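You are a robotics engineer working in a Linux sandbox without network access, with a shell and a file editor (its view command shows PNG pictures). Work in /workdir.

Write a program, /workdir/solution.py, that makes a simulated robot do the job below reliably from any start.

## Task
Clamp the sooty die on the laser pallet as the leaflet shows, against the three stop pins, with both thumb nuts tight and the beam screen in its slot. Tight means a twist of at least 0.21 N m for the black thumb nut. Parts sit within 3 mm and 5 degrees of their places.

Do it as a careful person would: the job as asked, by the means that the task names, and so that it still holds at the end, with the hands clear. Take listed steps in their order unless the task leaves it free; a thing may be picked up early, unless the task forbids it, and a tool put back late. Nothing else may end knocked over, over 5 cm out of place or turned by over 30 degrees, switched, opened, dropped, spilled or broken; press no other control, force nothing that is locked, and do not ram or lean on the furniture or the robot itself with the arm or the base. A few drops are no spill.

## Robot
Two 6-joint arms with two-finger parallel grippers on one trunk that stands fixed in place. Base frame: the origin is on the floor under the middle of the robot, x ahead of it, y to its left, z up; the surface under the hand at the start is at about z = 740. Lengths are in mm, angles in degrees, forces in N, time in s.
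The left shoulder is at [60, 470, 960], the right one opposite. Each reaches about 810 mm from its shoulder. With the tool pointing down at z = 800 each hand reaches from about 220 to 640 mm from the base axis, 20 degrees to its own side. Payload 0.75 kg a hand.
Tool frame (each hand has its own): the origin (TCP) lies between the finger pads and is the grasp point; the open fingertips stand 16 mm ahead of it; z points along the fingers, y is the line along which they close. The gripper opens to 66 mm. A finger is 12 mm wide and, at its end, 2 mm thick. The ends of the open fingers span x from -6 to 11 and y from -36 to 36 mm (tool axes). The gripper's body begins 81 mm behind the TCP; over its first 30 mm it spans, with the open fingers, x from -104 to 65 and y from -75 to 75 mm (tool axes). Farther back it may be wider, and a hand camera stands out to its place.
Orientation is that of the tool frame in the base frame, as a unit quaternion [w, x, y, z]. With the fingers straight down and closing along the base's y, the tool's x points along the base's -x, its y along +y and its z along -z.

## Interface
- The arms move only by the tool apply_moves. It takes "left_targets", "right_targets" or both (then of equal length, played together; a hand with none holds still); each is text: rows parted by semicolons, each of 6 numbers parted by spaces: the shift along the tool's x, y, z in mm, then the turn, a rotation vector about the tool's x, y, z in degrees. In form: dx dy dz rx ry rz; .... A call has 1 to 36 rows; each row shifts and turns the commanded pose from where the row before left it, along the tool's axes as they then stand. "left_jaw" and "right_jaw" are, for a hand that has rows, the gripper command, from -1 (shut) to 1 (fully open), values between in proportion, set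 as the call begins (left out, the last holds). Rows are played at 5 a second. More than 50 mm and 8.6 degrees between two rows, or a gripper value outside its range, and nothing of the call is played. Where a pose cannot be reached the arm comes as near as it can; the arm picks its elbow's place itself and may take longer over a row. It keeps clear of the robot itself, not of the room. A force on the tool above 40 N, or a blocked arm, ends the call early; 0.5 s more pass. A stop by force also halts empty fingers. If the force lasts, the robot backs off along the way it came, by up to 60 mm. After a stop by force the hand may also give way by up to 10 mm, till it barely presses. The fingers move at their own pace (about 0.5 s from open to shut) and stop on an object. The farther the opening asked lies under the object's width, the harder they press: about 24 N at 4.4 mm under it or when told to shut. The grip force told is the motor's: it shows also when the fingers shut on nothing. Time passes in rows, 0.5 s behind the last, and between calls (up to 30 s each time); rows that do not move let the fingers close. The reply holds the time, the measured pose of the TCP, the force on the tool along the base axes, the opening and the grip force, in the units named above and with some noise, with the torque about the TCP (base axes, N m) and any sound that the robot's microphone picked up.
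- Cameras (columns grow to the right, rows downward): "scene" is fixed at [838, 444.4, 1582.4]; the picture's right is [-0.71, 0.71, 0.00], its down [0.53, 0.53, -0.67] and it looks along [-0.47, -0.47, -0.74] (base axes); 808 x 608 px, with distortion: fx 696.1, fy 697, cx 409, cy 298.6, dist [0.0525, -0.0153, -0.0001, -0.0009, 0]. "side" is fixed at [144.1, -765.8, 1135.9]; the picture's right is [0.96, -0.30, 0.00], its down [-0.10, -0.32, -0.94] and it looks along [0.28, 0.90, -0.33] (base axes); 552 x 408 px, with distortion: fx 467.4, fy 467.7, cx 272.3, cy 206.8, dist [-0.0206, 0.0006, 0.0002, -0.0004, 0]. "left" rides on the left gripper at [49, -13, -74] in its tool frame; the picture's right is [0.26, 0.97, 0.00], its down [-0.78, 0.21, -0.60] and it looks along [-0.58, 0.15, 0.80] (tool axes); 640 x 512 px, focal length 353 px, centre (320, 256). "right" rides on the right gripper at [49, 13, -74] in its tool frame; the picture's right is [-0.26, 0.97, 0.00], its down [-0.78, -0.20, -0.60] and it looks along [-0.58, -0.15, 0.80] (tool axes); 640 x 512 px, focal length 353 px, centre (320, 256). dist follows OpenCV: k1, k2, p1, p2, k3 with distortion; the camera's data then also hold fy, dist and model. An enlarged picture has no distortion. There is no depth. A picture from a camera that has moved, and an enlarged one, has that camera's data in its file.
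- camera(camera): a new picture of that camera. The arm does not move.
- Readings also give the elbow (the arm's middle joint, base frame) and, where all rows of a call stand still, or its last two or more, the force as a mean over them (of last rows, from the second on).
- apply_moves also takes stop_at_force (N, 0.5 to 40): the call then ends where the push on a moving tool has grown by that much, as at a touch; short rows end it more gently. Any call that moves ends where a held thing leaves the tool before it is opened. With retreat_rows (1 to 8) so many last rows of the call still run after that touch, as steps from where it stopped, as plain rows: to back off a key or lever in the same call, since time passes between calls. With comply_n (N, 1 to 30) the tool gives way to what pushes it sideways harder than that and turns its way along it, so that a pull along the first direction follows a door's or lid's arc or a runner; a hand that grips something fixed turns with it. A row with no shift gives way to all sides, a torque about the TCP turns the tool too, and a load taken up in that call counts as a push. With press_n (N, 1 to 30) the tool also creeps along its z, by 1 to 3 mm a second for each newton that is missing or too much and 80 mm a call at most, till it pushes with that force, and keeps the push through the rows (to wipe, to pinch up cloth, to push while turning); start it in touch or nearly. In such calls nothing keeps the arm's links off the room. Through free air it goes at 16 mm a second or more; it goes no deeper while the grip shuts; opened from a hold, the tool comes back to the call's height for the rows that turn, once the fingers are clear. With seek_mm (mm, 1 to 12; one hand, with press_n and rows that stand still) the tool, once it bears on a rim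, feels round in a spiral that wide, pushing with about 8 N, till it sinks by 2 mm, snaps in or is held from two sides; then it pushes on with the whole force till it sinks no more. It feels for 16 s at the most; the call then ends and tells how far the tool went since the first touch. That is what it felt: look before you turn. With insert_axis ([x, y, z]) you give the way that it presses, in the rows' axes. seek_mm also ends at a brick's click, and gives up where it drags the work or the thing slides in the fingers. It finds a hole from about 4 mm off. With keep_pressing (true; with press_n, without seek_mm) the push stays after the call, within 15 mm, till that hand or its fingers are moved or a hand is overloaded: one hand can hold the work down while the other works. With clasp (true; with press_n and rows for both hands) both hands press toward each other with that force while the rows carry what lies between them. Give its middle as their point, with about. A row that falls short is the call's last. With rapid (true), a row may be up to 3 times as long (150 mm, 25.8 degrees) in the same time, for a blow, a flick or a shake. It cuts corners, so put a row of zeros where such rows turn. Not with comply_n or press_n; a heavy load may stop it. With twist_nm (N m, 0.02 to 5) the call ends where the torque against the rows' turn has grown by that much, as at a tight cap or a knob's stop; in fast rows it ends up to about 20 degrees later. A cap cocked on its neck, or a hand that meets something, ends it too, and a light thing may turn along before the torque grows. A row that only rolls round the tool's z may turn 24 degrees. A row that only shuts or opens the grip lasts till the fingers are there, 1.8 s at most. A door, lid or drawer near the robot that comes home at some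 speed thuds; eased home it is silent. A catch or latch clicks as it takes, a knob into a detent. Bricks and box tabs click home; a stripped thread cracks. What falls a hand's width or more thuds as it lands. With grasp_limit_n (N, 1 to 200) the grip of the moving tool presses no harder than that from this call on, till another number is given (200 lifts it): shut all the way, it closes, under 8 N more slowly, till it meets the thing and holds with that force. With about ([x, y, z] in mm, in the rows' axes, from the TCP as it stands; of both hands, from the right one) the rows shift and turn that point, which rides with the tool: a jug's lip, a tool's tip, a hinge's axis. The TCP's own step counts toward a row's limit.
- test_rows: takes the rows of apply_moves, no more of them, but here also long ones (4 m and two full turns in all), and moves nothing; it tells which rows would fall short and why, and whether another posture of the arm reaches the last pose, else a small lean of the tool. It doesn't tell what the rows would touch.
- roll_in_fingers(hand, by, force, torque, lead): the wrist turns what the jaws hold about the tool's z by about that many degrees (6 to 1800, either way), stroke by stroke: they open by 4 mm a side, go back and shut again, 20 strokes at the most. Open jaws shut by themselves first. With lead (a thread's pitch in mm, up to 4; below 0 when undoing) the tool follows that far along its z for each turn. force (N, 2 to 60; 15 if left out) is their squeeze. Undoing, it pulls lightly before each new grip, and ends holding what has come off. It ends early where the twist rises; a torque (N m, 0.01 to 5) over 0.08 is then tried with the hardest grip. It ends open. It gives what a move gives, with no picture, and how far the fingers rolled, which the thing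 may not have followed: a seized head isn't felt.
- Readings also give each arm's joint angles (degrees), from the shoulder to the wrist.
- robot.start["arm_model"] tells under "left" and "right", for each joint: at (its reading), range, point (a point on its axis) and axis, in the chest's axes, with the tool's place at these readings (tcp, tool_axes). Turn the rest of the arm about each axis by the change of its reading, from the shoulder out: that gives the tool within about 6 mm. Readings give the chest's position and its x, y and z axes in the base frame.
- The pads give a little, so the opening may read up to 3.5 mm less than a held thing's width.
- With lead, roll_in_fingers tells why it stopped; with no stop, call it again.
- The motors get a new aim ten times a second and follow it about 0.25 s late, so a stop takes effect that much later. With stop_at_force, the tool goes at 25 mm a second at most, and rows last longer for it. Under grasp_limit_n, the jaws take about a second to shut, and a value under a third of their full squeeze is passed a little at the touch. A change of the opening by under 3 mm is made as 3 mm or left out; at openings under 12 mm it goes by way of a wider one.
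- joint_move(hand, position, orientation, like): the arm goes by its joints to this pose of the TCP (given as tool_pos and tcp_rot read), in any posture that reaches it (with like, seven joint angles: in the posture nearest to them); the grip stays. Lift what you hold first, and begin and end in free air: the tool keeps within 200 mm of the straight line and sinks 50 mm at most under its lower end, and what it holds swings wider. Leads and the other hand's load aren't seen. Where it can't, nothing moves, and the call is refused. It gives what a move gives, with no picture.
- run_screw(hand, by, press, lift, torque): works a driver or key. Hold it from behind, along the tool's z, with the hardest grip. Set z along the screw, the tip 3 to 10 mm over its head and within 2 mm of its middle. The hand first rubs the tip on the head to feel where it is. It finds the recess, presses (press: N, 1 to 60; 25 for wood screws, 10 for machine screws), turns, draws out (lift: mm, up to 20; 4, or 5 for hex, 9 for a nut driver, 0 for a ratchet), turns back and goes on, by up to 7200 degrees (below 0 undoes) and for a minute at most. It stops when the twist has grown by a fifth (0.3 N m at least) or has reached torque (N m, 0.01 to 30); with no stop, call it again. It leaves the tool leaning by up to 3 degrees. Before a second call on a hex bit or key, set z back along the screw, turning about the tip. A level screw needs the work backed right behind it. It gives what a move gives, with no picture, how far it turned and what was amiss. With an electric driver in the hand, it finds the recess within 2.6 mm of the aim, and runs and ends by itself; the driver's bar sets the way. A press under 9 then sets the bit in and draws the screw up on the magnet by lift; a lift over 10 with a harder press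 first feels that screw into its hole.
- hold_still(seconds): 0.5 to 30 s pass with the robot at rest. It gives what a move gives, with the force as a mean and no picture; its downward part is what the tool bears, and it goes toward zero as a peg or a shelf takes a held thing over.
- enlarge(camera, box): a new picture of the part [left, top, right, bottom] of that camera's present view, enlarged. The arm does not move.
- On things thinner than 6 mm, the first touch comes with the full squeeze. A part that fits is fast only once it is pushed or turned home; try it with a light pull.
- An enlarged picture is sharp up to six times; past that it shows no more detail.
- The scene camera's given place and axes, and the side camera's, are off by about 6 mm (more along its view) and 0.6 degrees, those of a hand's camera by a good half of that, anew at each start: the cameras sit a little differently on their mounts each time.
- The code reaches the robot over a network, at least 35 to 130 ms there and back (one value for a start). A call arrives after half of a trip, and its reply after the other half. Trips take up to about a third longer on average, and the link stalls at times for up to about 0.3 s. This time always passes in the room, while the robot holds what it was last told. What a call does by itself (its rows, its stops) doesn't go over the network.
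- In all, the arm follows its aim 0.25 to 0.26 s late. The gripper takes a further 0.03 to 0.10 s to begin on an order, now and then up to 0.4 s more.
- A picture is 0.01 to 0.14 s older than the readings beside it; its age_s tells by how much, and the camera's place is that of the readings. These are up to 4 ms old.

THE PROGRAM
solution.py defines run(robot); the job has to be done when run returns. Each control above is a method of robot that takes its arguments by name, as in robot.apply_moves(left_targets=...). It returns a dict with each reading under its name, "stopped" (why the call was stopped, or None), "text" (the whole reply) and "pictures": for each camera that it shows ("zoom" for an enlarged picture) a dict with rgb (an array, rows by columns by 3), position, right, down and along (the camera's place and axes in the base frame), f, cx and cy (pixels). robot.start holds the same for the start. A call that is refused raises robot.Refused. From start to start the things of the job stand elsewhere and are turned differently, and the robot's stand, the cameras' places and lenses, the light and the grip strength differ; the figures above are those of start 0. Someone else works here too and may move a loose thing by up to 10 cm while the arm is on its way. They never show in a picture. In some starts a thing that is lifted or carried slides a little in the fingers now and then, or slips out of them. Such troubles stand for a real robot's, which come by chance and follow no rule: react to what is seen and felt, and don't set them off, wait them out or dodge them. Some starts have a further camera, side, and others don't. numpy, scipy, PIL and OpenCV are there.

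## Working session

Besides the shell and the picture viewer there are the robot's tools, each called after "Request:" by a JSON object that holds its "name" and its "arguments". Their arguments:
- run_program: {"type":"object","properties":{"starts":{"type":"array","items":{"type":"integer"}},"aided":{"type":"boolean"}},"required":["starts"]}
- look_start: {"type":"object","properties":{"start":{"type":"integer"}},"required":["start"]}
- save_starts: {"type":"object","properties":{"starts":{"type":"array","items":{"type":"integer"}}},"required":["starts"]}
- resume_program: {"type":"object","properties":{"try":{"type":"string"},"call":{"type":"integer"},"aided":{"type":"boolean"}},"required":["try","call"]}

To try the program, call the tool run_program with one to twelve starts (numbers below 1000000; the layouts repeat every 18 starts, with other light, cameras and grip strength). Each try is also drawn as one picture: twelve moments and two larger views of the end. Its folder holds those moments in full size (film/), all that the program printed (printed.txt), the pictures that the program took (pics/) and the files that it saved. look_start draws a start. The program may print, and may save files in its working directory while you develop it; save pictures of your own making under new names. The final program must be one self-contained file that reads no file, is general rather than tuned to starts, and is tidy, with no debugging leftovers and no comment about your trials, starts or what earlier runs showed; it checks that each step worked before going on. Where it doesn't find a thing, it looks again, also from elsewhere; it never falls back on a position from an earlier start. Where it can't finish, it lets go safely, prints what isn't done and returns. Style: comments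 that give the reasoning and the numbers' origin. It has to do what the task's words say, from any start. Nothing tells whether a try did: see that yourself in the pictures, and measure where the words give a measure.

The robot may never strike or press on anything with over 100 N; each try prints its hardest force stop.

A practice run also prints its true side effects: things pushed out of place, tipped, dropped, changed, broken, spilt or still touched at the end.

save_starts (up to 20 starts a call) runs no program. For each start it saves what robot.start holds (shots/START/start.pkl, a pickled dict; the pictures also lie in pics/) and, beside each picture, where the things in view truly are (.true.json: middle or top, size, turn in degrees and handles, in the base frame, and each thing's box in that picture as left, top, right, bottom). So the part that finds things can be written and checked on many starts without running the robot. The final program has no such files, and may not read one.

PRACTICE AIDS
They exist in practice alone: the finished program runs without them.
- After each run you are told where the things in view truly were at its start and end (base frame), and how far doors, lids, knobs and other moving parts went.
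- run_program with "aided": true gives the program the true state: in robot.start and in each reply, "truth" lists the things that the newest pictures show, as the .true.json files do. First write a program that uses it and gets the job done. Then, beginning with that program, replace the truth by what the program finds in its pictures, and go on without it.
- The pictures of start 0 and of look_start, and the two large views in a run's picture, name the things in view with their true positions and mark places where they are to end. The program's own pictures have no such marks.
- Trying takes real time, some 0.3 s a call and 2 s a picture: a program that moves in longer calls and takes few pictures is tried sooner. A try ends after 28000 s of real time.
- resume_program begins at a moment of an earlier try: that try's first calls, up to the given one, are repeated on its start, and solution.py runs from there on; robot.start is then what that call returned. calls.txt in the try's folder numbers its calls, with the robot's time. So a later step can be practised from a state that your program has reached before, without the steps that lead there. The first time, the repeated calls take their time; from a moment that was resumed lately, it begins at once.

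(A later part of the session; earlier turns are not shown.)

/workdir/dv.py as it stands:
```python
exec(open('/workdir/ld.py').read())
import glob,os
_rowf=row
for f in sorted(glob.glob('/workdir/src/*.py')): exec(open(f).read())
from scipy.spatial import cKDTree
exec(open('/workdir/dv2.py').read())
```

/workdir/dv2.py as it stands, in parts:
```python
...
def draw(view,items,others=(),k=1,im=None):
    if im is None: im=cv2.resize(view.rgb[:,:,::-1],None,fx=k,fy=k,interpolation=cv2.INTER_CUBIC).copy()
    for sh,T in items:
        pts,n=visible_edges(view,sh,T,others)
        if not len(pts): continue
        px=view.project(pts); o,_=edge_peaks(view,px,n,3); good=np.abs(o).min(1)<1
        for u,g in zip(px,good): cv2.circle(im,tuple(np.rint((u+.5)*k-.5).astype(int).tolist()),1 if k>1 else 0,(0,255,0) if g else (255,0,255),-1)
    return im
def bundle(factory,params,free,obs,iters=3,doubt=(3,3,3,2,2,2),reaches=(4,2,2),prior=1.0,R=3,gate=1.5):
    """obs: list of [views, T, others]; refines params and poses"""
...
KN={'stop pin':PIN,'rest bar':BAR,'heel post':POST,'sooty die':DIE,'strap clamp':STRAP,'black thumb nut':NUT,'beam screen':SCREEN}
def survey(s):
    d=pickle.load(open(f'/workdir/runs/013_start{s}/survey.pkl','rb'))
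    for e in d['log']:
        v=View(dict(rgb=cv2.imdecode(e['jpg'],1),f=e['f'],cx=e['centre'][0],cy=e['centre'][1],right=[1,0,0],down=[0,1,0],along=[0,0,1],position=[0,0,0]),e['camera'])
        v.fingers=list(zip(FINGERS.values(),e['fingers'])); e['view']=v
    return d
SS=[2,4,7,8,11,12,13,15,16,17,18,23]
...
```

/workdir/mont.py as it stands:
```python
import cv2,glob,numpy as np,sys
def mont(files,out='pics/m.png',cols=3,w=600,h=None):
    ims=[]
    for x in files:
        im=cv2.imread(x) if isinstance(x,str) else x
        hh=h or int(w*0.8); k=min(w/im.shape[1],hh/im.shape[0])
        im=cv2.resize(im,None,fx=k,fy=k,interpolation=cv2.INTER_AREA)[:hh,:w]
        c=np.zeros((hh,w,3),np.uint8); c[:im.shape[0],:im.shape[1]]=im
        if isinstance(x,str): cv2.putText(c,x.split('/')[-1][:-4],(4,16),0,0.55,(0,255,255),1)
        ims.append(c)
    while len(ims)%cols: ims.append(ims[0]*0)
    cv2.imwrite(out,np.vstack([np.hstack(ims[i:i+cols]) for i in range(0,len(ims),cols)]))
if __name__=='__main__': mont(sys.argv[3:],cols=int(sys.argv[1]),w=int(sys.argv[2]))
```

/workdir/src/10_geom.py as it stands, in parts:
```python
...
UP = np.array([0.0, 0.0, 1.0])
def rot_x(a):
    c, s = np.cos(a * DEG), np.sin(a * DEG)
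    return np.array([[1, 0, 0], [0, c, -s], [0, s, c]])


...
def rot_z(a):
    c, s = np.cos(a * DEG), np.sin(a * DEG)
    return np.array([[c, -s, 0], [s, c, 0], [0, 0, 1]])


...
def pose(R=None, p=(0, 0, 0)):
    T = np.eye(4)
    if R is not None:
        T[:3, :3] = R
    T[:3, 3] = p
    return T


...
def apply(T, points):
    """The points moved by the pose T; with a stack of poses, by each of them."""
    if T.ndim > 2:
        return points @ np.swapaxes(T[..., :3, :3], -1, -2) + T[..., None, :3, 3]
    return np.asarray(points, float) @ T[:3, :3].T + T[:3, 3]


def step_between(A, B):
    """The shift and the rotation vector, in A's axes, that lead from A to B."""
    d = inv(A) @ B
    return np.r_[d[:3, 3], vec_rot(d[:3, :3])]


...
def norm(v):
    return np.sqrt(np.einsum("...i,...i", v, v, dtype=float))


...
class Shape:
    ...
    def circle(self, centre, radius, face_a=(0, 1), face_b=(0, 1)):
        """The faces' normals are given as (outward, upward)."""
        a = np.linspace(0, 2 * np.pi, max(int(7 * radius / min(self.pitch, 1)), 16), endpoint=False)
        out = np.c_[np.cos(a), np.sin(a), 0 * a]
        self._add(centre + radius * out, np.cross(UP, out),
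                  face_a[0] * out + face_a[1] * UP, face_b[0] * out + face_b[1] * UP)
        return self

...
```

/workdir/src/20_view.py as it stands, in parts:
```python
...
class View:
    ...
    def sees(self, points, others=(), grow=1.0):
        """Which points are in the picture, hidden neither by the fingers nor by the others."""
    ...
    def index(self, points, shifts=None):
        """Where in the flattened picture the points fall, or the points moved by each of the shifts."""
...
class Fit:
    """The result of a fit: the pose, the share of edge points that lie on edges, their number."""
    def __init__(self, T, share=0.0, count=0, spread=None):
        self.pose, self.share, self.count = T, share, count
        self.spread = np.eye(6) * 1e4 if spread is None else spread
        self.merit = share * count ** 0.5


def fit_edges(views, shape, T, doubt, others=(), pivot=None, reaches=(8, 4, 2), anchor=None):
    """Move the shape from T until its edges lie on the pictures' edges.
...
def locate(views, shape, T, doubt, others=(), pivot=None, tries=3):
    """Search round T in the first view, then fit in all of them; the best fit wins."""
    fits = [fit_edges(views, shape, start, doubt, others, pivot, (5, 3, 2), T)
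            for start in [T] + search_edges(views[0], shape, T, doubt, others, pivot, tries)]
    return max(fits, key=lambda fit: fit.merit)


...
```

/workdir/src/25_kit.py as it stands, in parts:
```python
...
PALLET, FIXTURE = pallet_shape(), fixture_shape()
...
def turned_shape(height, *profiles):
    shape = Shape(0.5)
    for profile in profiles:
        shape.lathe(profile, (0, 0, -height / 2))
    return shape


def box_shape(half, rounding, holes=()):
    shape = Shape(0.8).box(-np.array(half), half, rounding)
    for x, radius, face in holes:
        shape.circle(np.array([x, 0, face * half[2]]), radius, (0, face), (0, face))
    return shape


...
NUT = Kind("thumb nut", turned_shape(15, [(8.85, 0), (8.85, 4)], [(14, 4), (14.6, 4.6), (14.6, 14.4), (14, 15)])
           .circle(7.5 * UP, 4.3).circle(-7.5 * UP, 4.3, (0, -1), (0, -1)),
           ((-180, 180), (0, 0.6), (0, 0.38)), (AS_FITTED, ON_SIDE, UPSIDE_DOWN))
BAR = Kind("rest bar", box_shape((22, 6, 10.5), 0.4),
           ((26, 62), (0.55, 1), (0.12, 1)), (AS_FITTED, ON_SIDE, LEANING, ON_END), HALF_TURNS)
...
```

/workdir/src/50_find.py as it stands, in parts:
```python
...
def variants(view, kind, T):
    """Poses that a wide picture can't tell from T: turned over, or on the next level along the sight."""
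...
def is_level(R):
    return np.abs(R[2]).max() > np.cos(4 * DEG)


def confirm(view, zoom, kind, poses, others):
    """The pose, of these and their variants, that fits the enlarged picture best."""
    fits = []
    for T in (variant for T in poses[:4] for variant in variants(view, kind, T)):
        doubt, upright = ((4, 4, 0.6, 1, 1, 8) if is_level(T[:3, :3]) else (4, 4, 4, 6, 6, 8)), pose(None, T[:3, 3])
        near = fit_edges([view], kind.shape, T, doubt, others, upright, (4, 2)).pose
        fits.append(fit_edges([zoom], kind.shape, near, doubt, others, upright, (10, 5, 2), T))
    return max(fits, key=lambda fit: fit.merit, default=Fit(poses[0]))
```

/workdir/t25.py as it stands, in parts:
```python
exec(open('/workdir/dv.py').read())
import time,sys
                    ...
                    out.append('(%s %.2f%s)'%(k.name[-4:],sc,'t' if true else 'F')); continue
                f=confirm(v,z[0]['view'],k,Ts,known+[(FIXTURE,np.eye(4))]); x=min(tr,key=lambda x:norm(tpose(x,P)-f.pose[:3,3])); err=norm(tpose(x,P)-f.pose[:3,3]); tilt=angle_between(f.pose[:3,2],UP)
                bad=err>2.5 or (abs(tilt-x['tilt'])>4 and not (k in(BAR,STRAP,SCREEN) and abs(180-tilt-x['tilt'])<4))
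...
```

View /workdir/start0/pics/000_scene.png

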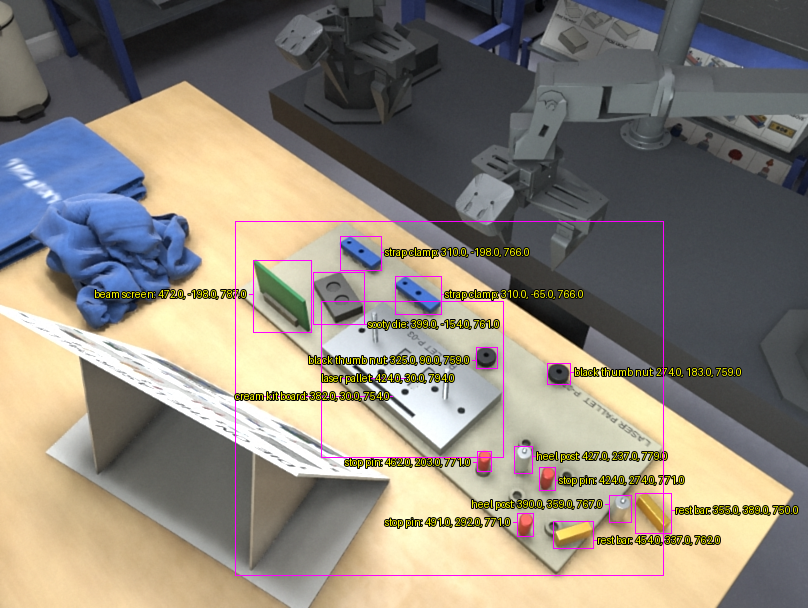

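```bash
cd /workdir; ls pics | head -80; cat dv2.py ld.py; head -c 9000 all_truth.txt; cat exp/e5b.py
```

```text
m.png
m2.png
scenes0.png
scenes1.png
scenes2.png
def mkview(e):
    p=dict(e['c']); p['rgb']=e['rgb']; return View(p)
def draw(view,items,others=(),k=1,im=None):
    if im is None: im=cv2.resize(view.rgb[:,:,::-1],None,fx=k,fy=k,interpolation=cv2.INTER_CUBIC).copy()
    for sh,T in items:
        pts,n=visible_edges(view,sh,T,others)
        if not len(pts): continue
        px=view.project(pts); o,_=edge_peaks(view,px,n,3); good=np.abs(o).min(1)<1
        for u,g in zip(px,good): cv2.circle(im,tuple(np.rint((u+.5)*k-.5).astype(int).tolist()),1 if k>1 else 0,(0,255,0) if g else (255,0,255),-1)
    return im
def bundle(factory,params,free,obs,iters=3,doubt=(3,3,3,2,2,2),reaches=(4,2,2),prior=1.0,R=3,gate=1.5):
    """obs: list of [views, T, others]; refines params and poses"""
    params=dict(params)
    for it in range(iters):
        sh=factory(**params); shs=[factory(**{**params,k:params[k]+0.02}) for k in free]
        H=np.eye(len(free))/prior**2; g=np.zeros(len(free)); rs=[]
        for o in obs:
            views,T,others=o[:3]; dbt=o[3] if len(o)>3 else doubt
            f=fit_edges(views,sh,T,dbt,others,reaches=reaches); o[1]=T=f.pose; A=[];B=[];r=[]
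            for v in views:
                pts,n=visible_edges(v,sh,T,others)
                if len(pts)<5: continue
                px=v.project(pts); off,st=edge_peaks(v,px,n,R); k=np.abs(off).argmin(1); off=off[np.arange(len(k)),k]; ok=np.abs(off)<gate
                pts,n,px,off=pts[ok],n[ok],px[ok],off[ok]
                if len(pts)<5: continue
                eye=apply(inv(T),v.camera[:3,3]); loc=apply(inv(T),pts); cols=[]
                for s2 in shs:
                    p2,_=s2.outline(eye); dd,j=cKDTree(p2).query(loc); cols.append(((v.project(apply(T,p2[j]))-px)*n).sum(1)/0.02*(dd<0.06))
                A.append(np.einsum('ni,nij->nj',n,pixel_jacobian(v,pts,T))); B.append(np.array(cols).T); r.append(off)
            if not A: continue
            A,B,r=np.vstack(A),np.vstack(B),np.concatenate(r); w=1/np.sqrt(1+(r/(gate/4))**2)/np.sqrt(8)/.5; rs.append(r)
            A,B,r=A*w[:,None],B*w[:,None],r*w; Hi=np.linalg.inv(A.T@A+np.diag(np.array(dbt,float)**-2))
            H+=B.T@B-B.T@A@Hi@A.T@B; g+=B.T@r-B.T@A@Hi@A.T@r
        d=np.linalg.solve(H,g)
        for k,x in zip(free,d): params[k]+=x
        r=np.concatenate(rs)
    print('rms %.3f n %d'%(r.std(),len(r)),{k:round(float(params[k]),2) for k in free})
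    print('sd',np.sqrt(np.diag(np.linalg.inv(H))).round(2))
    return params
MN={'left':pose(rot_vec([-31.06,-24.0,72.35]),[49,-13,-74]),'right':pose(rot_vec([-25.72,-33.28,100.83]),[49,13,-74])}
import json
def pview(path):
    c=json.load(open(path+'.json')); c['rgb']=cv2.imread(path+'.png')[:,:,::-1].copy(); return View(c)
import pickle
KN={'stop pin':PIN,'rest bar':BAR,'heel post':POST,'sooty die':DIE,'strap clamp':STRAP,'black thumb nut':NUT,'beam screen':SCREEN}
def survey(s):
    d=pickle.load(open(f'/workdir/runs/013_start{s}/survey.pkl','rb'))
    for e in d['log']:
        v=View(dict(rgb=cv2.imdecode(e['jpg'],1),f=e['f'],cx=e['centre'][0],cy=e['centre'][1],right=[1,0,0],down=[0,1,0],along=[0,0,1],position=[0,0,0]),e['camera'])
        v.fingers=list(zip(FINGERS.values(),e['fingers'])); e['view']=v
    return d
SS=[2,4,7,8,11,12,13,15,16,17,18,23]
def note(*a): pass
exec(open('/workdir/exp/base.py').read())
from mont import mont
np.set_printoptions(precision=2,suppress=True,linewidth=200)
def load(d):
    L=pickle.load(open(f'/workdir/runs/{d}/log.pkl','rb'))
    for e in L:
        if 'jpg' in e:
            e['rgb']=cv2.imdecode(e['jpg'],1); c=list(e['cams'].values())[0]; e['c']=c
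            e['C']=pose(np.array([c['right'],c['down'],c['along']]).T,c['position'])
    return L
START 0 ['scene', 'right', 'left', 'side'] [ 838.   444.4 1582.4] [328.5, 133.0, 1018.8] [317.5, -156.7, 1072.7]
    beam screen [472, -198, 787] -90.0 0 [752.0, 822.0]
    black thumb nut [274, 183, 759] -128.0 0 [752.0, 767.0]
    black thumb nut [325, 90, 759] -14.0 0 [752.0, 767.0]
    cream kit board [382, 30, 754] -90.0 0 [740.0, 768.0]
    heel post [390, 359, 767] 8.0 0 [740.0, 793.0]
    heel post [427, 237, 779] -55.0 0 [752.0, 805.0]
    laser pallet [424, 30, 794] -90.0 0 [752.0, 835.0]
    rest bar [355, 389, 750] 165.0 0 [740.0, 761.0]
    rest bar [454, 337, 762] -117.0 0 [752.0, 773.0]
    sooty die [399, -154, 761] 73.0 0 [752.0, 770.0]
    stop pin [424, 274, 771] -54.0 0 [752.0, 790.0]
    stop pin [462, 203, 771] -90.0 0 [752.0, 790.0]
    stop pin [491, 292, 771] -36.0 0 [752.0, 790.0]
    strap clamp [310, -198, 766] -90.0 0 [760.0, 772.0]
    strap clamp [310, -65, 766] -90.0 0 [760.0, 772.0]
START 1 ['scene', 'right', 'left', 'side'] [-187.  -372.8 1343.4] [344.3, 237.5, 1020.8] [283.1, -63.7, 1061.9]
    beam screen [522, -148, 787] -90.0 0 [752.0, 822.0]
    black thumb nut [337, 108, 759] 51.0 0 [752.0, 767.0]
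    black thumb nut [399, 234, 759] -154.0 0 [752.0, 767.0]
    cream kit board [432, 80, 754] -90.0 0 [740.0, 768.0]
    heel post [423, 357, 779] 89.0 0 [752.0, 805.0]
    heel post [497, 452, 767] 1.0 0 [740.0, 793.0]
    laser pallet [474, 80, 794] -90.0 0 [752.0, 835.0]
    pallet leaflet [710, 108, 873] -92.0 0 [740.0, 1005.0]
    rest bar [372, 378, 762] -118.0 0 [752.0, 773.0]
    rest bar [426, 309, 762] 175.0 0 [752.0, 773.0]
    sooty die [446, -100, 761] 149.0 0 [752.0, 770.0]
    stop pin [461, 268, 771] -35.0 0 [752.0, 790.0]
    stop pin [483, 396, 771] -93.0 0 [752.0, 790.0]
    stop pin [552, 440, 759] 62.0 0 [740.0, 778.0]
    strap clamp [360, -148, 766] -90.0 0 [760.0, 772.0]
    strap clamp [360, -15, 766] -90.0 0 [760.0, 772.0]
START 2 ['scene', 'right', 'left', 'side'] [ 209.6  661.2 1467.7] [342.2, 91.2, 1033.7] [317.2, -158.0, 1076.6]
    beam screen [522, -248, 787] -90.0 0 [752.0, 822.0]
    black thumb nut [316, 115, 759] 59.0 0 [752.0, 767.0]
    black thumb nut [319, 4, 759] -96.0 0 [752.0, 767.0]
    cream kit board [432, -20, 754] -90.0 0 [740.0, 768.0]
    heel post [453, 316, 767] -160.0 0 [740.0, 793.0]
    heel post [547, 357, 767] -130.0 0 [740.0, 793.0]
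    laser pallet [474, -20, 794] -90.0 0 [752.0, 835.0]
    rest bar [355, 327, 746] 9.0 90 [740.0, 752.0]
    rest bar [426, 192, 762] 158.0 0 [752.0, 773.0]
    sooty die [439, -269, 761] 20.0 0 [752.0, 770.0]
    stop pin [503, 345, 759] 63.0 0 [740.0, 778.0]
    stop pin [531, 133, 771] 6.0 0 [752.0, 790.0]
    stop pin [555, 249, 759] 136.0 0 [740.0, 778.0]
    strap clamp [360, -248, 766] -90.0 0 [760.0, 772.0]
    strap clamp [360, -115, 766] -90.0 0 [760.0, 772.0]
START 3 ['scene', 'right', 'left', 'side'] [  30.1 -263.6 1606.4] [354.0, 223.3, 1063.0] [348.6, -61.3, 994.6]
    beam screen [472, -148, 787] -90.0 0 [752.0, 822.0]
    black thumb nut [271, 218, 759] -18.0 0 [752.0, 767.0]
    black thumb nut [313, 136, 759] 113.0 0 [752.0, 767.0]
    cream kit board [382, 80, 754] -90.0 0 [740.0, 768.0]
    heel post [421, 458, 767] 159.0 0 [740.0, 793.0]
    heel post [454, 291, 779] -37.0 0 [752.0, 805.0]
    laser pallet [424, 80, 794] -90.0 0 [752.0, 835.0]
    pallet leaflet [694, -20, 873] -99.0 0 [740.0, 1005.0]
    rest bar [368, 456, 750] 142.0 0 [740.0, 761.0]
    rest bar [370, 337, 762] -13.0 0 [752.0, 773.0]
    sooty die [394, -148, 761] -90.0 0 [752.0, 770.0]
    stop pin [442, 348, 771] 109.0 0 [752.0, 790.0]
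    stop pin [462, 253, 771] -90.0 0 [752.0, 790.0]
    stop pin [481, 463, 759] 59.0 0 [740.0, 778.0]
    strap clamp [310, -148, 766] -90.0 0 [760.0, 772.0]
    strap clamp [310, -15, 766] -90.0 0 [760.0, 772.0]
START 4 ['scene', 'right', 'left', 'side'] [ 289.1 -633.  1354. ] [354.8, 222.5, 1028.9] [275.0, -91.9, 1066.5]
    beam screen [522, -148, 787] -90.0 0 [752.0, 822.0]
    black thumb nut [346, 228, 759] -122.0 0 [752.0, 767.0]
    black thumb nut [371, 161, 759] -132.0 0 [752.0, 767.0]
    cream kit board [432, 80, 754] -90.0 0 [740.0, 768.0]
    heel post [505, 463, 767] -28.0 0 [740.0, 793.0]
    heel post [548, 446, 767] 66.0 0 [740.0, 793.0]
    laser pallet [474, 80, 794] -90.0 0 [752.0, 835.0]
    rest bar [388, 308, 762] -80.0 0 [752.0, 773.0]
    rest bar [408, 356, 762] 38.0 0 [752.0, 773.0]
    sooty die [444, -148, 761] -90.0 0 [752.0, 770.0]
    stop pin [478, 380, 771] 61.0 0 [752.0, 790.0]
    stop pin [546, 253, 771] -46.0 0 [752.0, 790.0]
    stop pin [581, 343, 748] -93.0 90 [737.0, 759.0]
    strap clamp [360, -148, 766] -90.0 0 [760.0, 772.0]
    strap clamp [360, -15, 766] -90.0 0 [760.0, 772.0]
START 5 ['scene', 'right', 'left', 'side'] [ 769.6 -500.1 1380.1] [450.8, 290.5, 1008.7] [347.3, -64.4, 966.8]
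    beam screen [472, -148, 787] -90.0 0 [752.0, 822.0]
    black thumb nut [277, 194, 759] 42.0 0 [752.0, 767.0]
    black thumb nut [329, 116, 759] 25.0 0 [752.0, 767.0]
    cream kit board [382, 80, 754] -90.0 0 [740.0, 768.0]
    heel post [378, 431, 767] -103.0 0 [740.0, 793.0]
    heel post [440, 377, 779] -172.0 0 [752.0, 805.0]
    laser pallet [424, 80, 794] -90.0 0 [752.0, 835.0]
    pallet leaflet [672, -31, 873] -81.0 0 [740.0, 1005.0]
    rest bar [469, 427, 750] -26.0 0 [740.0, 761.0]
    rest bar [521, 335, 750] 145.0 0 [740.0, 761.0]
    sooty die [394, -148, 761] -90.0 0 [752.0, 770.0]
    stop pin [412, 391, 771] 115.0 0 [752.0, 790.0]
    stop pin [431, 329, 771] 105.0 0 [752.0, 790.0]
    stop pin [479, 248, 771] 59.0 0 [752.0, 790.0]
    strap clamp [310, -148, 766] -90.0 0 [760.0, 772.0]
    strap clamp [310, -15, 766] -90.0 0 [760.0, 772.0]
START 6 ['scene', 'right', 'left', 'side'] [ 815.3 -295.1 1556. ] [327.5, 135.2, 1029.1] [340.7, -97.1, 1003.2]
    beam screen [522, -148, 787] -90.0 0 [752.0, 822.0]
    black thumb nut [330, 90, 759] -15.0 0 [752.0, 767.0]
    black thumb nut [368, 196, 759] 135.0 0 [752.0, 767.0]
    cream kit board [432, 80, 754] -90.0 0 [740.0, 768.0]
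    heel post [445, 426, 767] 31.0 0 [740.0, 793.0]
    heel post [503, 446, 767] -107.0 0 [740.0, 793.0]
    laser pallet [474, 80, 794] -90.0 0 [752.0, 835.0]
    pallet leaflet [703, 137, 873] -86.0 0 [740.0, 1005.0]
    rest bar [413, 346, 762] -11.0 0 [752.0, 773.0]
    rest bar [470, 376, 762] -11.0 0 [752.0, 773.0]
    sooty die [475, -213, 761] 82.0 0 [752.0, 770.0]
    stop pin [512, 253, 771] -90.0 0 [752.0, 790.0]
    stop pin [546, 331, 771] -168.0 0 [752.0, 790.0]
    stop pin [547, 381, 771] 70.0 0 [752.0, 790.0]
    strap clamp [360, -148, 766] -90.0 0 [760.0, 772.0]
    strap clamp [360, -15, 766] -90.0 0 [760.0, 772.0]
START 7 ['scene', 'right', 'left', 'side'] [ 170.6  882.9 1787.8] [332.6, 122.6, 1042.5] [268.8, -108.6, 1077.6]
    beam screen [522, -198, 787] -90.0 0 [752.0, 822.0]
    black thumb nut [281, 80, 747] 73.0 180 [740.0, 755.0]
    black thumb nut [376, 137, 759] -101.0 0 [752.0, 767.0]
    cream kit board [432, 30, 754] -90.0 0 [740.0, 768.0]
    heel post [379, 298, 779] 0.0 0 [752.0, 805.0]
    heel post [481, 258, 779] 75.0 0 [752.0, 805.0]
    laser pallet [474, 30, 794] -90.0 0 [752.0, 835.0]
    rest bar [416, 251, 762] -173.0 0 [752.0, 773.0]
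    rest bar [443, 382, 750] 180.0 0 [740.0, 761.0]
    sooty die [444, -198, 761] -90.0 0 [752.0, 770.0]
    stop pin [504, 363, 759] -100.0 0 [740.0, 778.0]
    stop pin [526, 207, 771] -118.0 0 [752.0, 790.0]
    stop pin [544, 408, 759] 21.0 0 [740.0, 778.0]
    strap clamp [360, -198, 766] -90.0 0 [760.0, 772.0]
    strap clamp [360, -65, 766] -90.0 0 [760.0, 772.0]
START 8 ['scene', 'right', 'left', 'side'] [-211.8  647.  1411.1] [458.1, 303.8, 991.0] [351.8, -37.3, 992.5]
    beam screen [472, -98, 787] -90.0 0 [752.0, 822.0]
    black thumb nut [270, 210, 759] 123.0 0 [752.0, 767.0]
    black thumb nut [292, 117, 759] -32.0 0 [752.0, 767.0]
    cream kit board [382, 130, 754] -90.0 0 [740.0, 768.0]
    heel post [319, 369, 779] 121.0 0 [752.0, 805.0]
    heel post [365, 341, 779] -90.0 0 [752.0, 805.0]
    laser pallet [424, 130, 794] -90.0 0 [752.0, 835.0]
    pallet leaflet [660, 27, 873] -88.0 0 [740.0, 1005.0]
    rest bar [360, 459, 759] 162.0 27 [739.0, 779.0]
    rest bar [434, 325, 762] 3.0 0 [752.0, 773.0]
    sooty die [394, -98, 761] -90.0 0 [752.0, 770.0]
    stop pin [462, 303, 771] -90.0 0 [752.0, 790.0]
    stop pin [486, 436, 771] 122.0 0 [752.0, 790.0]
    stop pin [521, 453, 759] -17.0 0 [740.0, 778.0]
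    strap clamp [310, -98, 766] -90.0 0 [760.0, 772.0]
    strap clamp [310, 35, 766] -90.0 0 [760.0, 772.0]
START 9 ['scene', 'right', 'left', 'side'] [ 851.  -262.6 1542.7] [339.2, 102.6, 1043.0] [355.0, -221.6, 1073.0]
    beam screen [472, -198, 787] -90.0 0 [752.0, 822.0]
    black thumb nut [325, 29, 759] -136.0 0 [752.0, 767.0]
    black thumb nut [332, 149, 759] -77.0 0 [752.0, 767.0]
    cream kit board [382, 30, 754] -90.0 0 [740.0, 768.0]
    heeldef run(robot):
    L,R,things,P=begin(robot)
    a=R; calib(a)
    T=toward(things('sooty die')[0],90); G=lambda T:T@pose(down(0,22,0),(0,0,-3))@shift(-3,0,-14)
    H=pick(a,DIE,T,G,66); S=pose(rot_z(90),(0,0,25)); S1=shift(-1.5,-1.5)@S
    H=hover(a,DIE,H,S1,12); lower(a,H,S1,(0,0,-9),11,0,2); a.follow([a.q],learn=False); state(a,'rest')
    for d in (0,1.5,3,5,7):
        a.follow([a.joints_for(shift(d,d,0.3)@S@inv(H))],learn=False); note('slide',d,step_between(S,a.tool@H),a.force)
    H=in_hand(a,DIE,H,'pushed'); release(a,DIE,S,62); park(a)
    a=L; calib(a)
    for T,y,tilt,yaw in zip(things('heel post'),(-100,100),(25,12),(-90,-70)):
        azp=heading(T[:3,3]+P-a.shoulder); G=lambda T:pose(down(azp,tilt,azp),T[:3,3]+[0,0,4])@shift(-3,0,-10)
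        H=pick(a,POST,T,G,38); S=pose(down(yaw,tilt,yaw))@H; S=pose(shortest_turn(S[:3,2],UP)@S[:3,:3],(0,y,14.5))
        H=hover(a,POST,H,S,12); S=pose(shortest_turn((a.tool@H)[:3,2],UP)@(a.tool@H)[:3,:3],S[:3,3]); lower(a,H,S,(0,0,-26.5),12,0); release(a,POST,S,30)
    park(a); a=R
    st=sorted(things('strap clamp'),key=lambda T:T[1,3])
    T=toward(st[0],-90); G=lambda T:T@pose(down(180,15,180),(10,0,-3))@shift(-3,0,-14)
    H=pick(a,STRAP,T,G,44); S=pose(rot_z(-90),(0,-72.3,40)); H=hover(a,STRAP,H,S,30); lower(a,H,S,(STUD_HOLE,0,-6),29.5,0); release(a,STRAP,S,36); park(a)
    a=L; T=toward(st[1],-90); G=lambda T:T@pose(down(0,15,0),(10,0,-3))@shift(-3,0,-14)
    a=R; G=lambda T:T@pose(down(90+90,0,0),(10,0,-3))@shift(-3,0,-14)
    note('reach',a.joints_for(G(T)))
    H=pick(a,STRAP,T,G,44); S=pose(rot_z(90),(-100,0,-14)); swing(a,shift(z=80)@S@inv(H)); a.glide([shift(z=5)@S@inv(H)],pace=10); lower(a,H,S,(0,0,-6),2,0,1); T=release(a,STRAP,S,40); PLACED.pop(); park(a)
    a=L; G=lambda T:T@pose(down(180,10,180),(10,0,-2))@shift(-3,0,-14)
    H=pick(a,STRAP,T,G,44); S=pose(rot_z(90),(0,72.3,40)); H=hover(a,STRAP,H,S,30); lower(a,H,S,(STUD_HOLE,0,-6),29.5,0); release(a,STRAP,S,36); park(a)
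    a=R; T=toward(things('beam screen')[0],90); G=lambda T:T@pose(down(0,35,0),(-35,0,18))@shift(-3,0,-10)
    H=pick(a,SCREEN,T,G,26); S=pose(rot_z(90),(52,0,35)); H=hover(a,SCREEN,H,S,45); lower(a,H,S,(0,0,-35),0,-20,1); release(a,SCREEN,a.tool@H,20); park(a)
```

```bash
cd /workdir; python - <<'E'
import re
s=open('src/20_view.py').read()
s=s.replace("        self.merit = share * count ** 0.5\n","        self.merit = count - 0.5 * (count / max(share, 1e-9) - count)      # hits less half the misses\n")
open('src/20_view.py','w').write(s)
s=open('src/50_find.py').read()
i=s.index('def confirm(')
s=s[:i]+'''def in_full_view(view, kind, T):
    """Whether next to none of the part is cut off by the picture's border or the fingers."""
    return view.sees(apply(T, kind.skin)).mean() > 0.9


def confirm(view, zoom, kind, poses, others):
    """The pose, of these and their variants, that fits the enlarged picture best."""
    fits = []
    for T in (variant for T in poses[:4] for variant in variants(view, kind, T)):
        doubt, upright = ((4, 4, 0.6, 1, 1, 8) if is_level(T[:3, :3]) else (4, 4, 4, 6, 6, 8)), pose(None, T[:3, 3])
        near = fit_edges([view], kind.shape, T, doubt, others, upright, (4, 2)).pose
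        fits.append(fit_edges([zoom], kind.shape, near, doubt, others, upright, (10, 5, 2), T))
    fits.sort(key=lambda fit: -fit.share)
    if fits and 0.25 < fits[0].share < 0.75:
        # Half a match: the part may lean on something, or be turned otherwise than it seemed.
        for T in [fit.pose for fit in fits[:3]] + poses[:3]:
            fits.append(locate([zoom], kind.shape, T, (3, 3, 4, 10, 10, 10), others, pose(None, T[:3, 3]), 2))
    return max(fits, key=lambda fit: fit.merit, default=Fit(poses[0]))
'''
open('src/50_find.py','w').write(s)
s=open('t25.py').read()
s=s.replace("                f=confirm(","                if not in_full_view(e['view'],k,Ts[0]): out.append('(%s cut)'%k.name[-4:]); continue\n                f=confirm(")
open('t25.py','w').write(s)
E
(python t25.py 2 4 7 8 11 12 > /tmp/a.txt; cp pics/m.png pics/m2.png) & sleep 20; python t25.py 13 15 16 17 18 23 > /tmp/b.txt; wait; cat /tmp/a.txt /tmp/b.txt
```

```text
2 30s 10  nut 0.73>0.75/437; ( nut 0.43F); ( nut 0.34t); ( pin 0.66t); ( pin 0.46F); ( pin 0.31t);  bar 0.80>0.80/153; ( nut 0.46t); (post 0.69t); (post 0.40F); (post 0.39F); (post 0.38F);  pin 0.62>0.94/341; ( pin 0.56F); ( pin 0.47F); ( pin 0.39F); post 0.61>0.93/456; (post 0.60t); (post 0.42F); (post 0.40F);  pin 0.60>0.93/295; ( pin 0.47F); post 0.59>0.94/457;  pin 0.68>0.91/343; lamp 0.75>0.92/389; (lamp cut); (die 0.82t); (die 0.30F); (reen 0.48F); reen 0.44>0.97/333; die 0.55>0.84/439
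4 37s 12  nut 0.79>0.74/428;  nut 0.76>0.75/436; ( pin 0.66t); ( pin 0.65t); ( pin 0.52F); ( pin 0.46F);  bar 0.73>0.83/177 !!1mm 6/0;  bar 0.69>0.81/187; (post 0.39F); (post 0.38F); (post 0.38F); (post 0.36F);  pin 0.63>0.96/359; ( pin 0.52t); ( pin 0.39F); ( pin 0.33F); post 0.62>0.91/399; (post 0.57t); (post 0.40F); (post 0.38F);  pin 0.57>0.89/363; ( pin 0.43t); ( pin 0.36F); post 0.58>0.92/448;  pin 0.67>0.92/345; lamp 0.71>0.91/379; (reen 0.33F); (die 0.84t); (die 0.38F); reen 0.86>0.92/344; die 0.75>0.83/452
7 28s 11  nut 0.80>0.75/436;  nut 0.79>0.45/346 !!5mm 180/180; ( nut 0.45F); ( nut 0.45F); ( pin 0.70t); ( pin 0.61t); ( pin 0.50F); ( pin 0.46F); ( bar 0.72t);  bar 0.68>0.79/168 !!1mm 6/0; post 0.57>0.91/406; post 0.49>0.88/394; ( pin 0.65t);  pin 0.59>0.92/327; ( pin 0.49F);  bar 0.75>0.91/225;  pin 0.70>0.91/338; ( pin 0.57t);  pin 0.41>0.00/0 !!21mm 90/0; ( pin 0.39F);  pin 0.66>0.94/328; lamp 0.75>0.92/386; (reen 0.34F); (die 0.86t); (die 0.36F); reen 0.79>1.00/332; die 0.77>0.84/460
8 21s 11  nut 0.68>0.77/443; ( nut cut); ( nut 0.39F); ( nut 0.39F);  pin 0.56>0.94/282; ( pin 0.52F);  bar 0.66>0.81/176; ( bar 0.40t); post 0.61>0.94/458; post 0.57>0.90/399; ( pin 0.61t); ( pin 0.60t); ( pin 0.48F); ( pin 0.38F);  bar 0.46>0.82/233;  pin 0.68>0.89/338;  pin 0.66>0.98/360; lamp 0.75>0.91/375; (reen 0.32F); (die 0.82t); reen 0.76>0.97/357; die 0.71>0.82/441
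11 22s 7  nut 0.36>0.36/197 !!12mm 91/90; ( nut 0.35F);  pin 0.62>0.94/315; ( pin 0.44t); ( pin 0.40F); ( bar cut); post 0.62>0.87/349; (post 0.56t); (post 0.41F); (post 0.39F); ( pin 0.58F); ( pin 0.56t); ( pin 0.44F); ( bar cut); ( bar 0.34t); post 0.66>0.93/444;  pin 0.66>0.91/348; ( pin 0.40F);  pin 0.60>0.90/369; lamp 0.74>0.93/390; (die 0.31F); reen 0.86>1.00/329; (die cut)
12 31s 11  nut 0.75>0.73/425; ( nut cut); ( nut cut); ( pin 0.54t);  pin 0.50>0.93/343; ( pin 0.40t); ( pin 0.32F);  bar 0.47>0.96/171; ( bar 0.36t); post 0.63>0.90/445; (post 0.42F); (post 0.41F); (post 0.38F);  pin 0.55>0.96/293; ( pin 0.51t); ( pin 0.43F);  bar 0.45>0.96/256 !!3mm 23/22; (post 0.54t); (post 0.46F); post 0.43>0.16/63 !!55mm 90/0; (post 0.39F); post 0.62>0.85/389;  pin 0.55>0.86/351; lamp 0.75>0.93/391; (lamp cut); (die 0.65t); (die 0.32F); reen 0.83>1.00/334; die 0.69>0.86/471
13 36s 12  nut 0.81>0.72/417;  nut 0.76>0.76/442;  pin 0.60>0.91/331;  pin 0.57>0.95/345; ( pin 0.38F);  bar 0.73>0.81/170 !!2mm 6/0;  bar 0.57>0.87/188; (post 0.44t); (post 0.42F); (post 0.38F); (post 0.37F); ( pin 0.64t); ( pin 0.47F); ( pin 0.40F); (post 0.51t); (post 0.46F); (post 0.46F); (post 0.44F);  pin 0.65>0.95/355; post 0.64>0.90/439; (post 0.40F); (post 0.39F); (post 0.37F); post 0.45>0.82/344; lamp 0.75>0.93/367; (reen 0.33F); (die 0.82t); (die 0.31F); reen 0.86>0.94/345; die 0.72>0.87/471
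15 31s 12  nut 0.79>0.75/437;  nut 0.74>0.74/435;  pin 0.52>0.95/282; ( pin 0.48F); ( bar 0.70t);  bar 0.52>0.87/189; (post 0.54t); (post 0.39F); (post 0.39F); (post 0.38F);  pin 0.64>0.96/346; ( pin 0.63t); ( pin 0.44F); ( pin 0.44F);  bar 0.70>0.91/261; (post 0.58t); (post 0.48t); (post 0.47F); (post 0.43F);  pin 0.62>0.92/353; post 0.65>0.95/462; (post 0.37F); (post 0.37F); (post cut); post 0.62>0.92/452; lamp 0.68>0.91/355; (lamp cut); die 0.81>0.87/463; reen 0.83>0.99/354
16 34s 12  nut 0.77>0.71/416;  nut 0.71>0.73/428;  pin 0.69>0.92/346; ( pin 0.55t); ( pin 0.50F); ( pin cut); ( bar 0.58t); post 0.51>0.87/334; (post 0.43F); (post 0.40F); (post 0.39F);  pin 0.55>0.93/346; ( pin 0.35F);  bar 0.64>0.77/214; ( bar 0.62t); ( bar 0.40F); post 0.60>0.90/441;  bar 0.59>0.76/220 !!7mm 2/0;  pin 0.68>0.92/318; lamp 0.71>0.93/385; (die 0.84t); (die 0.36F); reen 0.76>0.91/338; die 0.70>0.86/470
17 31s 11  nut 0.77>0.69/390;  nut 0.75>0.69/395; ( pin 0.62t); ( pin 0.46F); ( pin 0.45F);  bar 0.65>0.75/159 !!1mm 6/0; (post 0.67t); post 0.61>0.86/401; (post 0.41F); (post 0.41F); ( pin 0.62t); ( pin 0.48t); ( pin 0.47F); ( pin 0.34t); ( bar 0.38t); post 0.58>0.82/375;  pin 0.55>0.83/338;  pin 0.33>0.14/55 !!22mm 0/90;  bar 0.67>0.83/240;  pin 0.69>0.93/336;  pin 0.65>0.87/331; lamp 0.68>0.92/371; (lamp cut); (die cut); (reen 0.51F); reen 0.35>0.97/342; (die cut)
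18 28s 11  nut 0.72>0.71/414; ( nut 0.41F); ( nut 0.40F); ( nut 0.33F);  pin 0.65>0.91/343;  pin 0.52>0.93/274; ( pin 0.51F); ( pin 0.41F); ( bar 0.40t);  nut 0.48>0.18/62 !!164mm 90/0; ( nut 0.42t); (post 0.62t); post 0.56>0.83/373; post 0.41>0.00/0 !!75mm 90/0; (post 0.40F); ( pin 0.60t); ( pin 0.45F);  bar 0.68>0.93/222; post 0.61>0.82/397;  pin 0.62>0.91/317;  bar 0.71>0.83/151 !!4mm 1/0; lamp 0.72>0.92/385; (reen 0.35F); die 0.82>0.84/449; reen 0.88>0.93/348
23 30s 12  nut 0.74>0.72/421;  nut 0.71>0.76/436; ( pin 0.68t);  pin 0.60>0.94/349; ( pin 0.53t); ( pin 0.48F); ( bar 0.58t); ( bar 0.38t); (post 0.60t); (post 0.37F); (post 0.36F); (post 0.36F);  pin 0.70>0.93/351; ( pin 0.38F); ( bar 0.60t);  bar 0.52>0.80/231; post 0.63>0.91/442; post 0.52>0.87/342; ( bar cut);  pin 0.69>0.92/317;  bar 0.66>0.82/220; lamp 0.75>0.93/384; (reen 0.32F); (die 0.81t); (die 0.35F); reen 0.81>0.91/338; die 0.68>0.85/463
```

```bash
cd /workdir; cat > t26.py <<'E'
exec(open('/workdir/dv.py').read())
ims=[]
for s,name in [(4,'rest bar'),(7,'rest bar'),(16,'rest bar'),(18,'rest bar'),(7,'black thumb nut'),(11,'black thumb nut')]:
    d=survey(s); P=d['P']; k=KN[name]; n=0
    for e in d['log']:
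        if e['tag']=='zoom' and e['name']==name:
            t=min([x for x in d['truth'] if x['name']==name],key=lambda x:norm(np.array(x['centre'])-P-e['c']))
            if k is NUT and t['tilt']==0: continue
            n+=1
            if n>2: break
            im=e['view'].rgb[:,:,::-1].copy()
            if k is NUT: im=(255*(im/255.)**.55).astype(np.uint8)
            cv2.putText(im,'%d %s %s'%(s,e['c'].round(),t['yaw']),(5,25),0,.8,(0,255,255),2); ims.append(im)
mont(ims,cols=4,w=480)
E
python t26.py
```

```text
(no output)
```

View /workdir/pics/m.png

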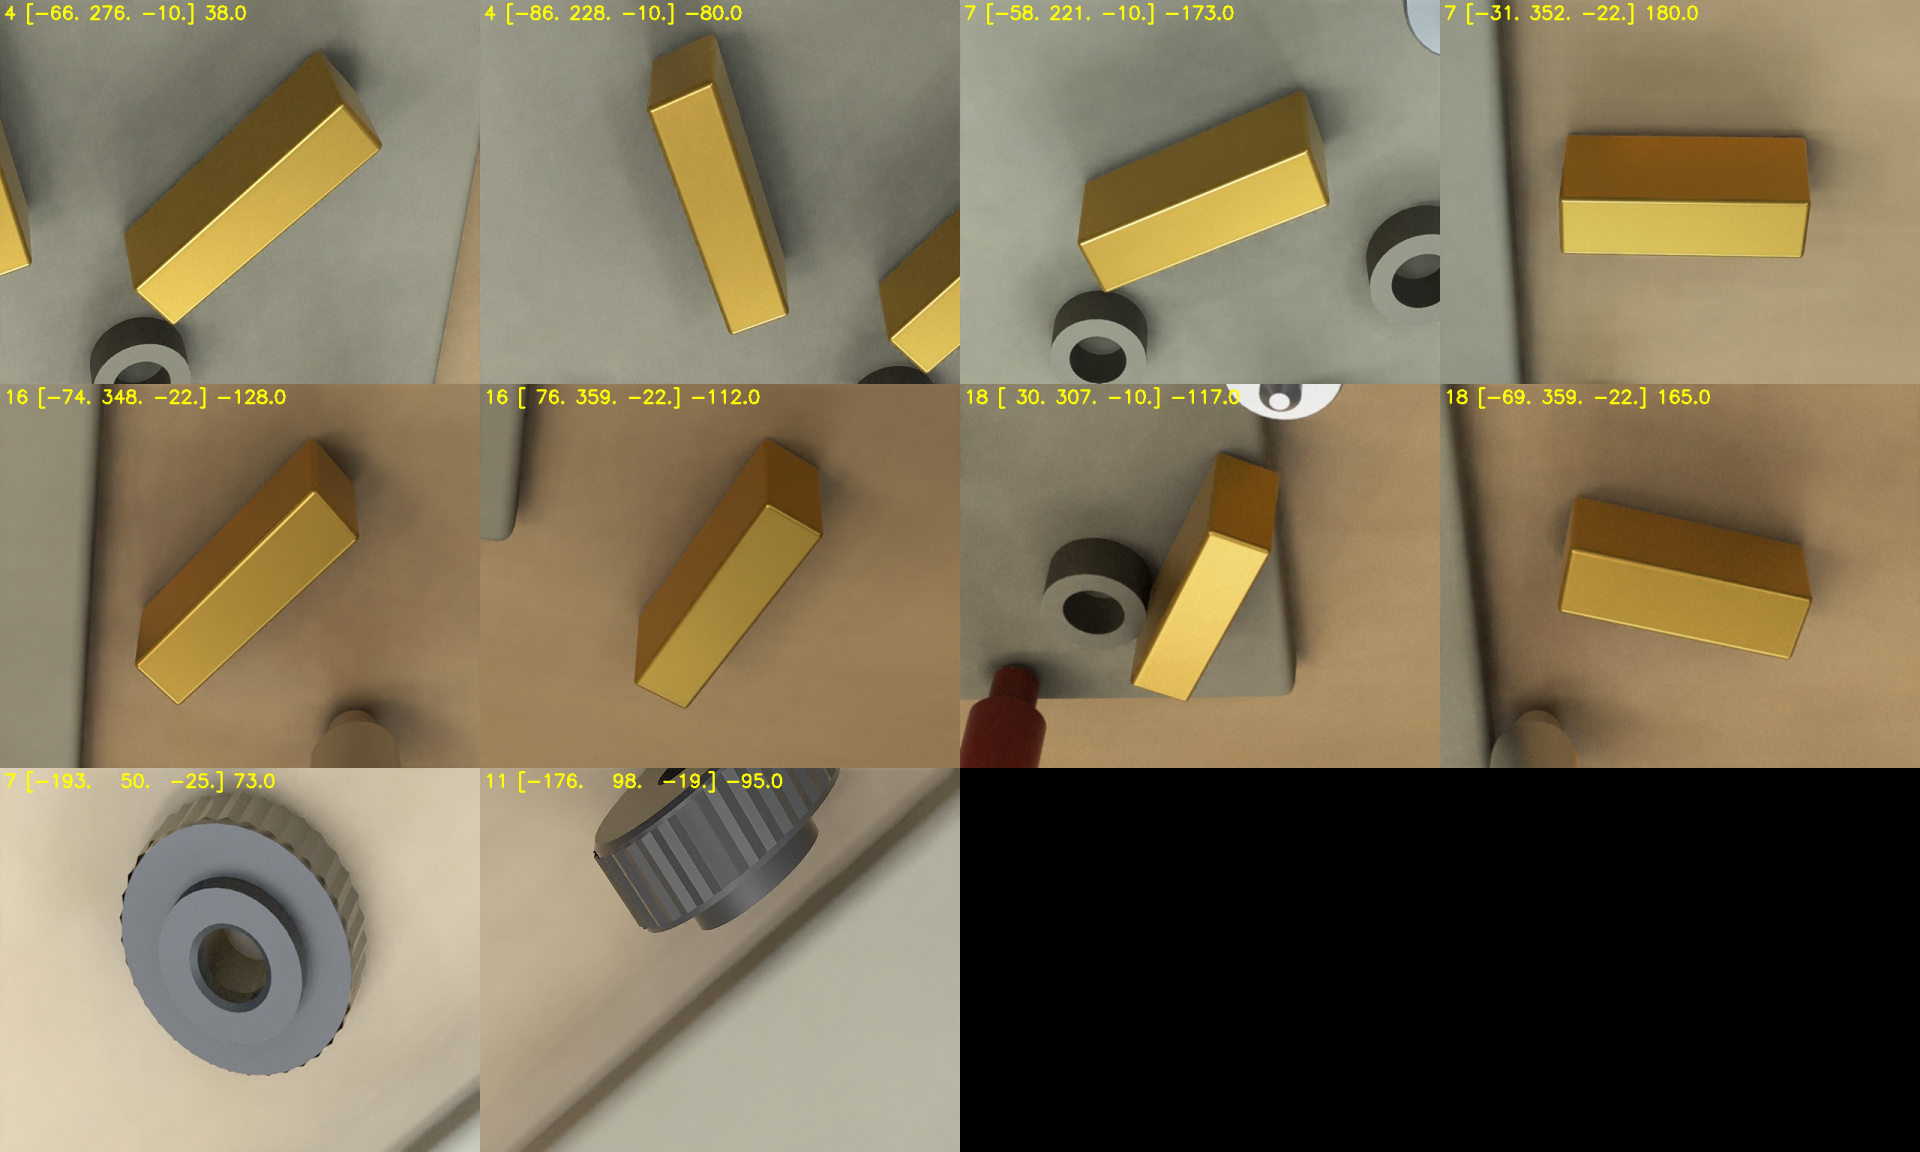

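```bash
cd /workdir; cat > t27.py <<'E'
exec(open('/workdir/dv.py').read())
obs=[];nut=[];odd=[]
for s in SS:
    d=survey(s); P=d['P']
    for e in d['log']:
        if e['tag']=='zoom' and e['name'] in('rest bar','black thumb nut'):
            t=min([x for x in d['truth'] if x['name']==e['name']],key=lambda x:norm(np.array(x['centre'])-P-e['c'])); v=e['view']; k=KN[e['name']]
            T=pose(rot_z(t['yaw']+90),e['c'])
            if not in_full_view(v,k,T): continue
            if t['tilt']==0:
                f=locate([v],k.shape,T,(1.5,1.5,.5,.3,.3,1.5),[(FIXTURE,np.eye(4))]); (obs if k is BAR else nut).append([[v],f.pose,[(FIXTURE,np.eye(4))],(2,2,.3,.2,.2,2)])
            elif k is NUT: odd.append((v,T@pose(rot_x(t['tilt']))))
print(len(obs),len(nut),len(odd))
bundle(lambda a,b,c:box_shape((a,b,c),0.4),dict(a=22,b=6,c=10.5),['a','b','c'],obs,gate=3,R=4)
def nutf(hub,hz,r0,r1,c1,top,bore,bore2):
    return turned_shape(15,[(hub,0),(hub,hz)],[(r0,hz),(r1,hz+.6),(r1,15-c1),(top,15)]).circle(7.5*UP,bore).circle(-7.5*UP,bore2,(0,-1),(0,-1))
p=dict(hub=8.85,hz=4,r0=14,r1=14.6,c1=.6,top=14,bore=4.3,bore2=4.3)
bundle(nutf,p,['r0','r1','top','bore'],nut,gate=3,R=4)
ims=[draw(o[0][0],[(BAR.shape,o[1])]) for o in obs[:4]]+[draw(o[0][0],[(NUT.shape,o[1])]) for o in nut[:3]]
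for v,T in odd:
    f=locate([v],NUT.shape,T,(2,2,1,1,1,1)); print(f.share,f.count,step_between(T,f.pose)); ims.append(draw(v,[(NUT.shape,f.pose)]))
mont(ims,cols=4,w=500)
E
python t27.py
```

```text
26 22 1
rms 0.804 n 5437 {'a': 22.02, 'b': 6.0, 'c': 10.43}
sd [0.01 0.01 0.02]
rms 0.858 n 11342 {'r0': 14.0, 'r1': 14.61, 'top': 14.0, 'bore': 4.32}
sd [1.   0.   0.01 0.  ]
0.4461942257217848 340 [ 0.28  1.3  -3.66  0.81 -0.28 -0.  ]
```

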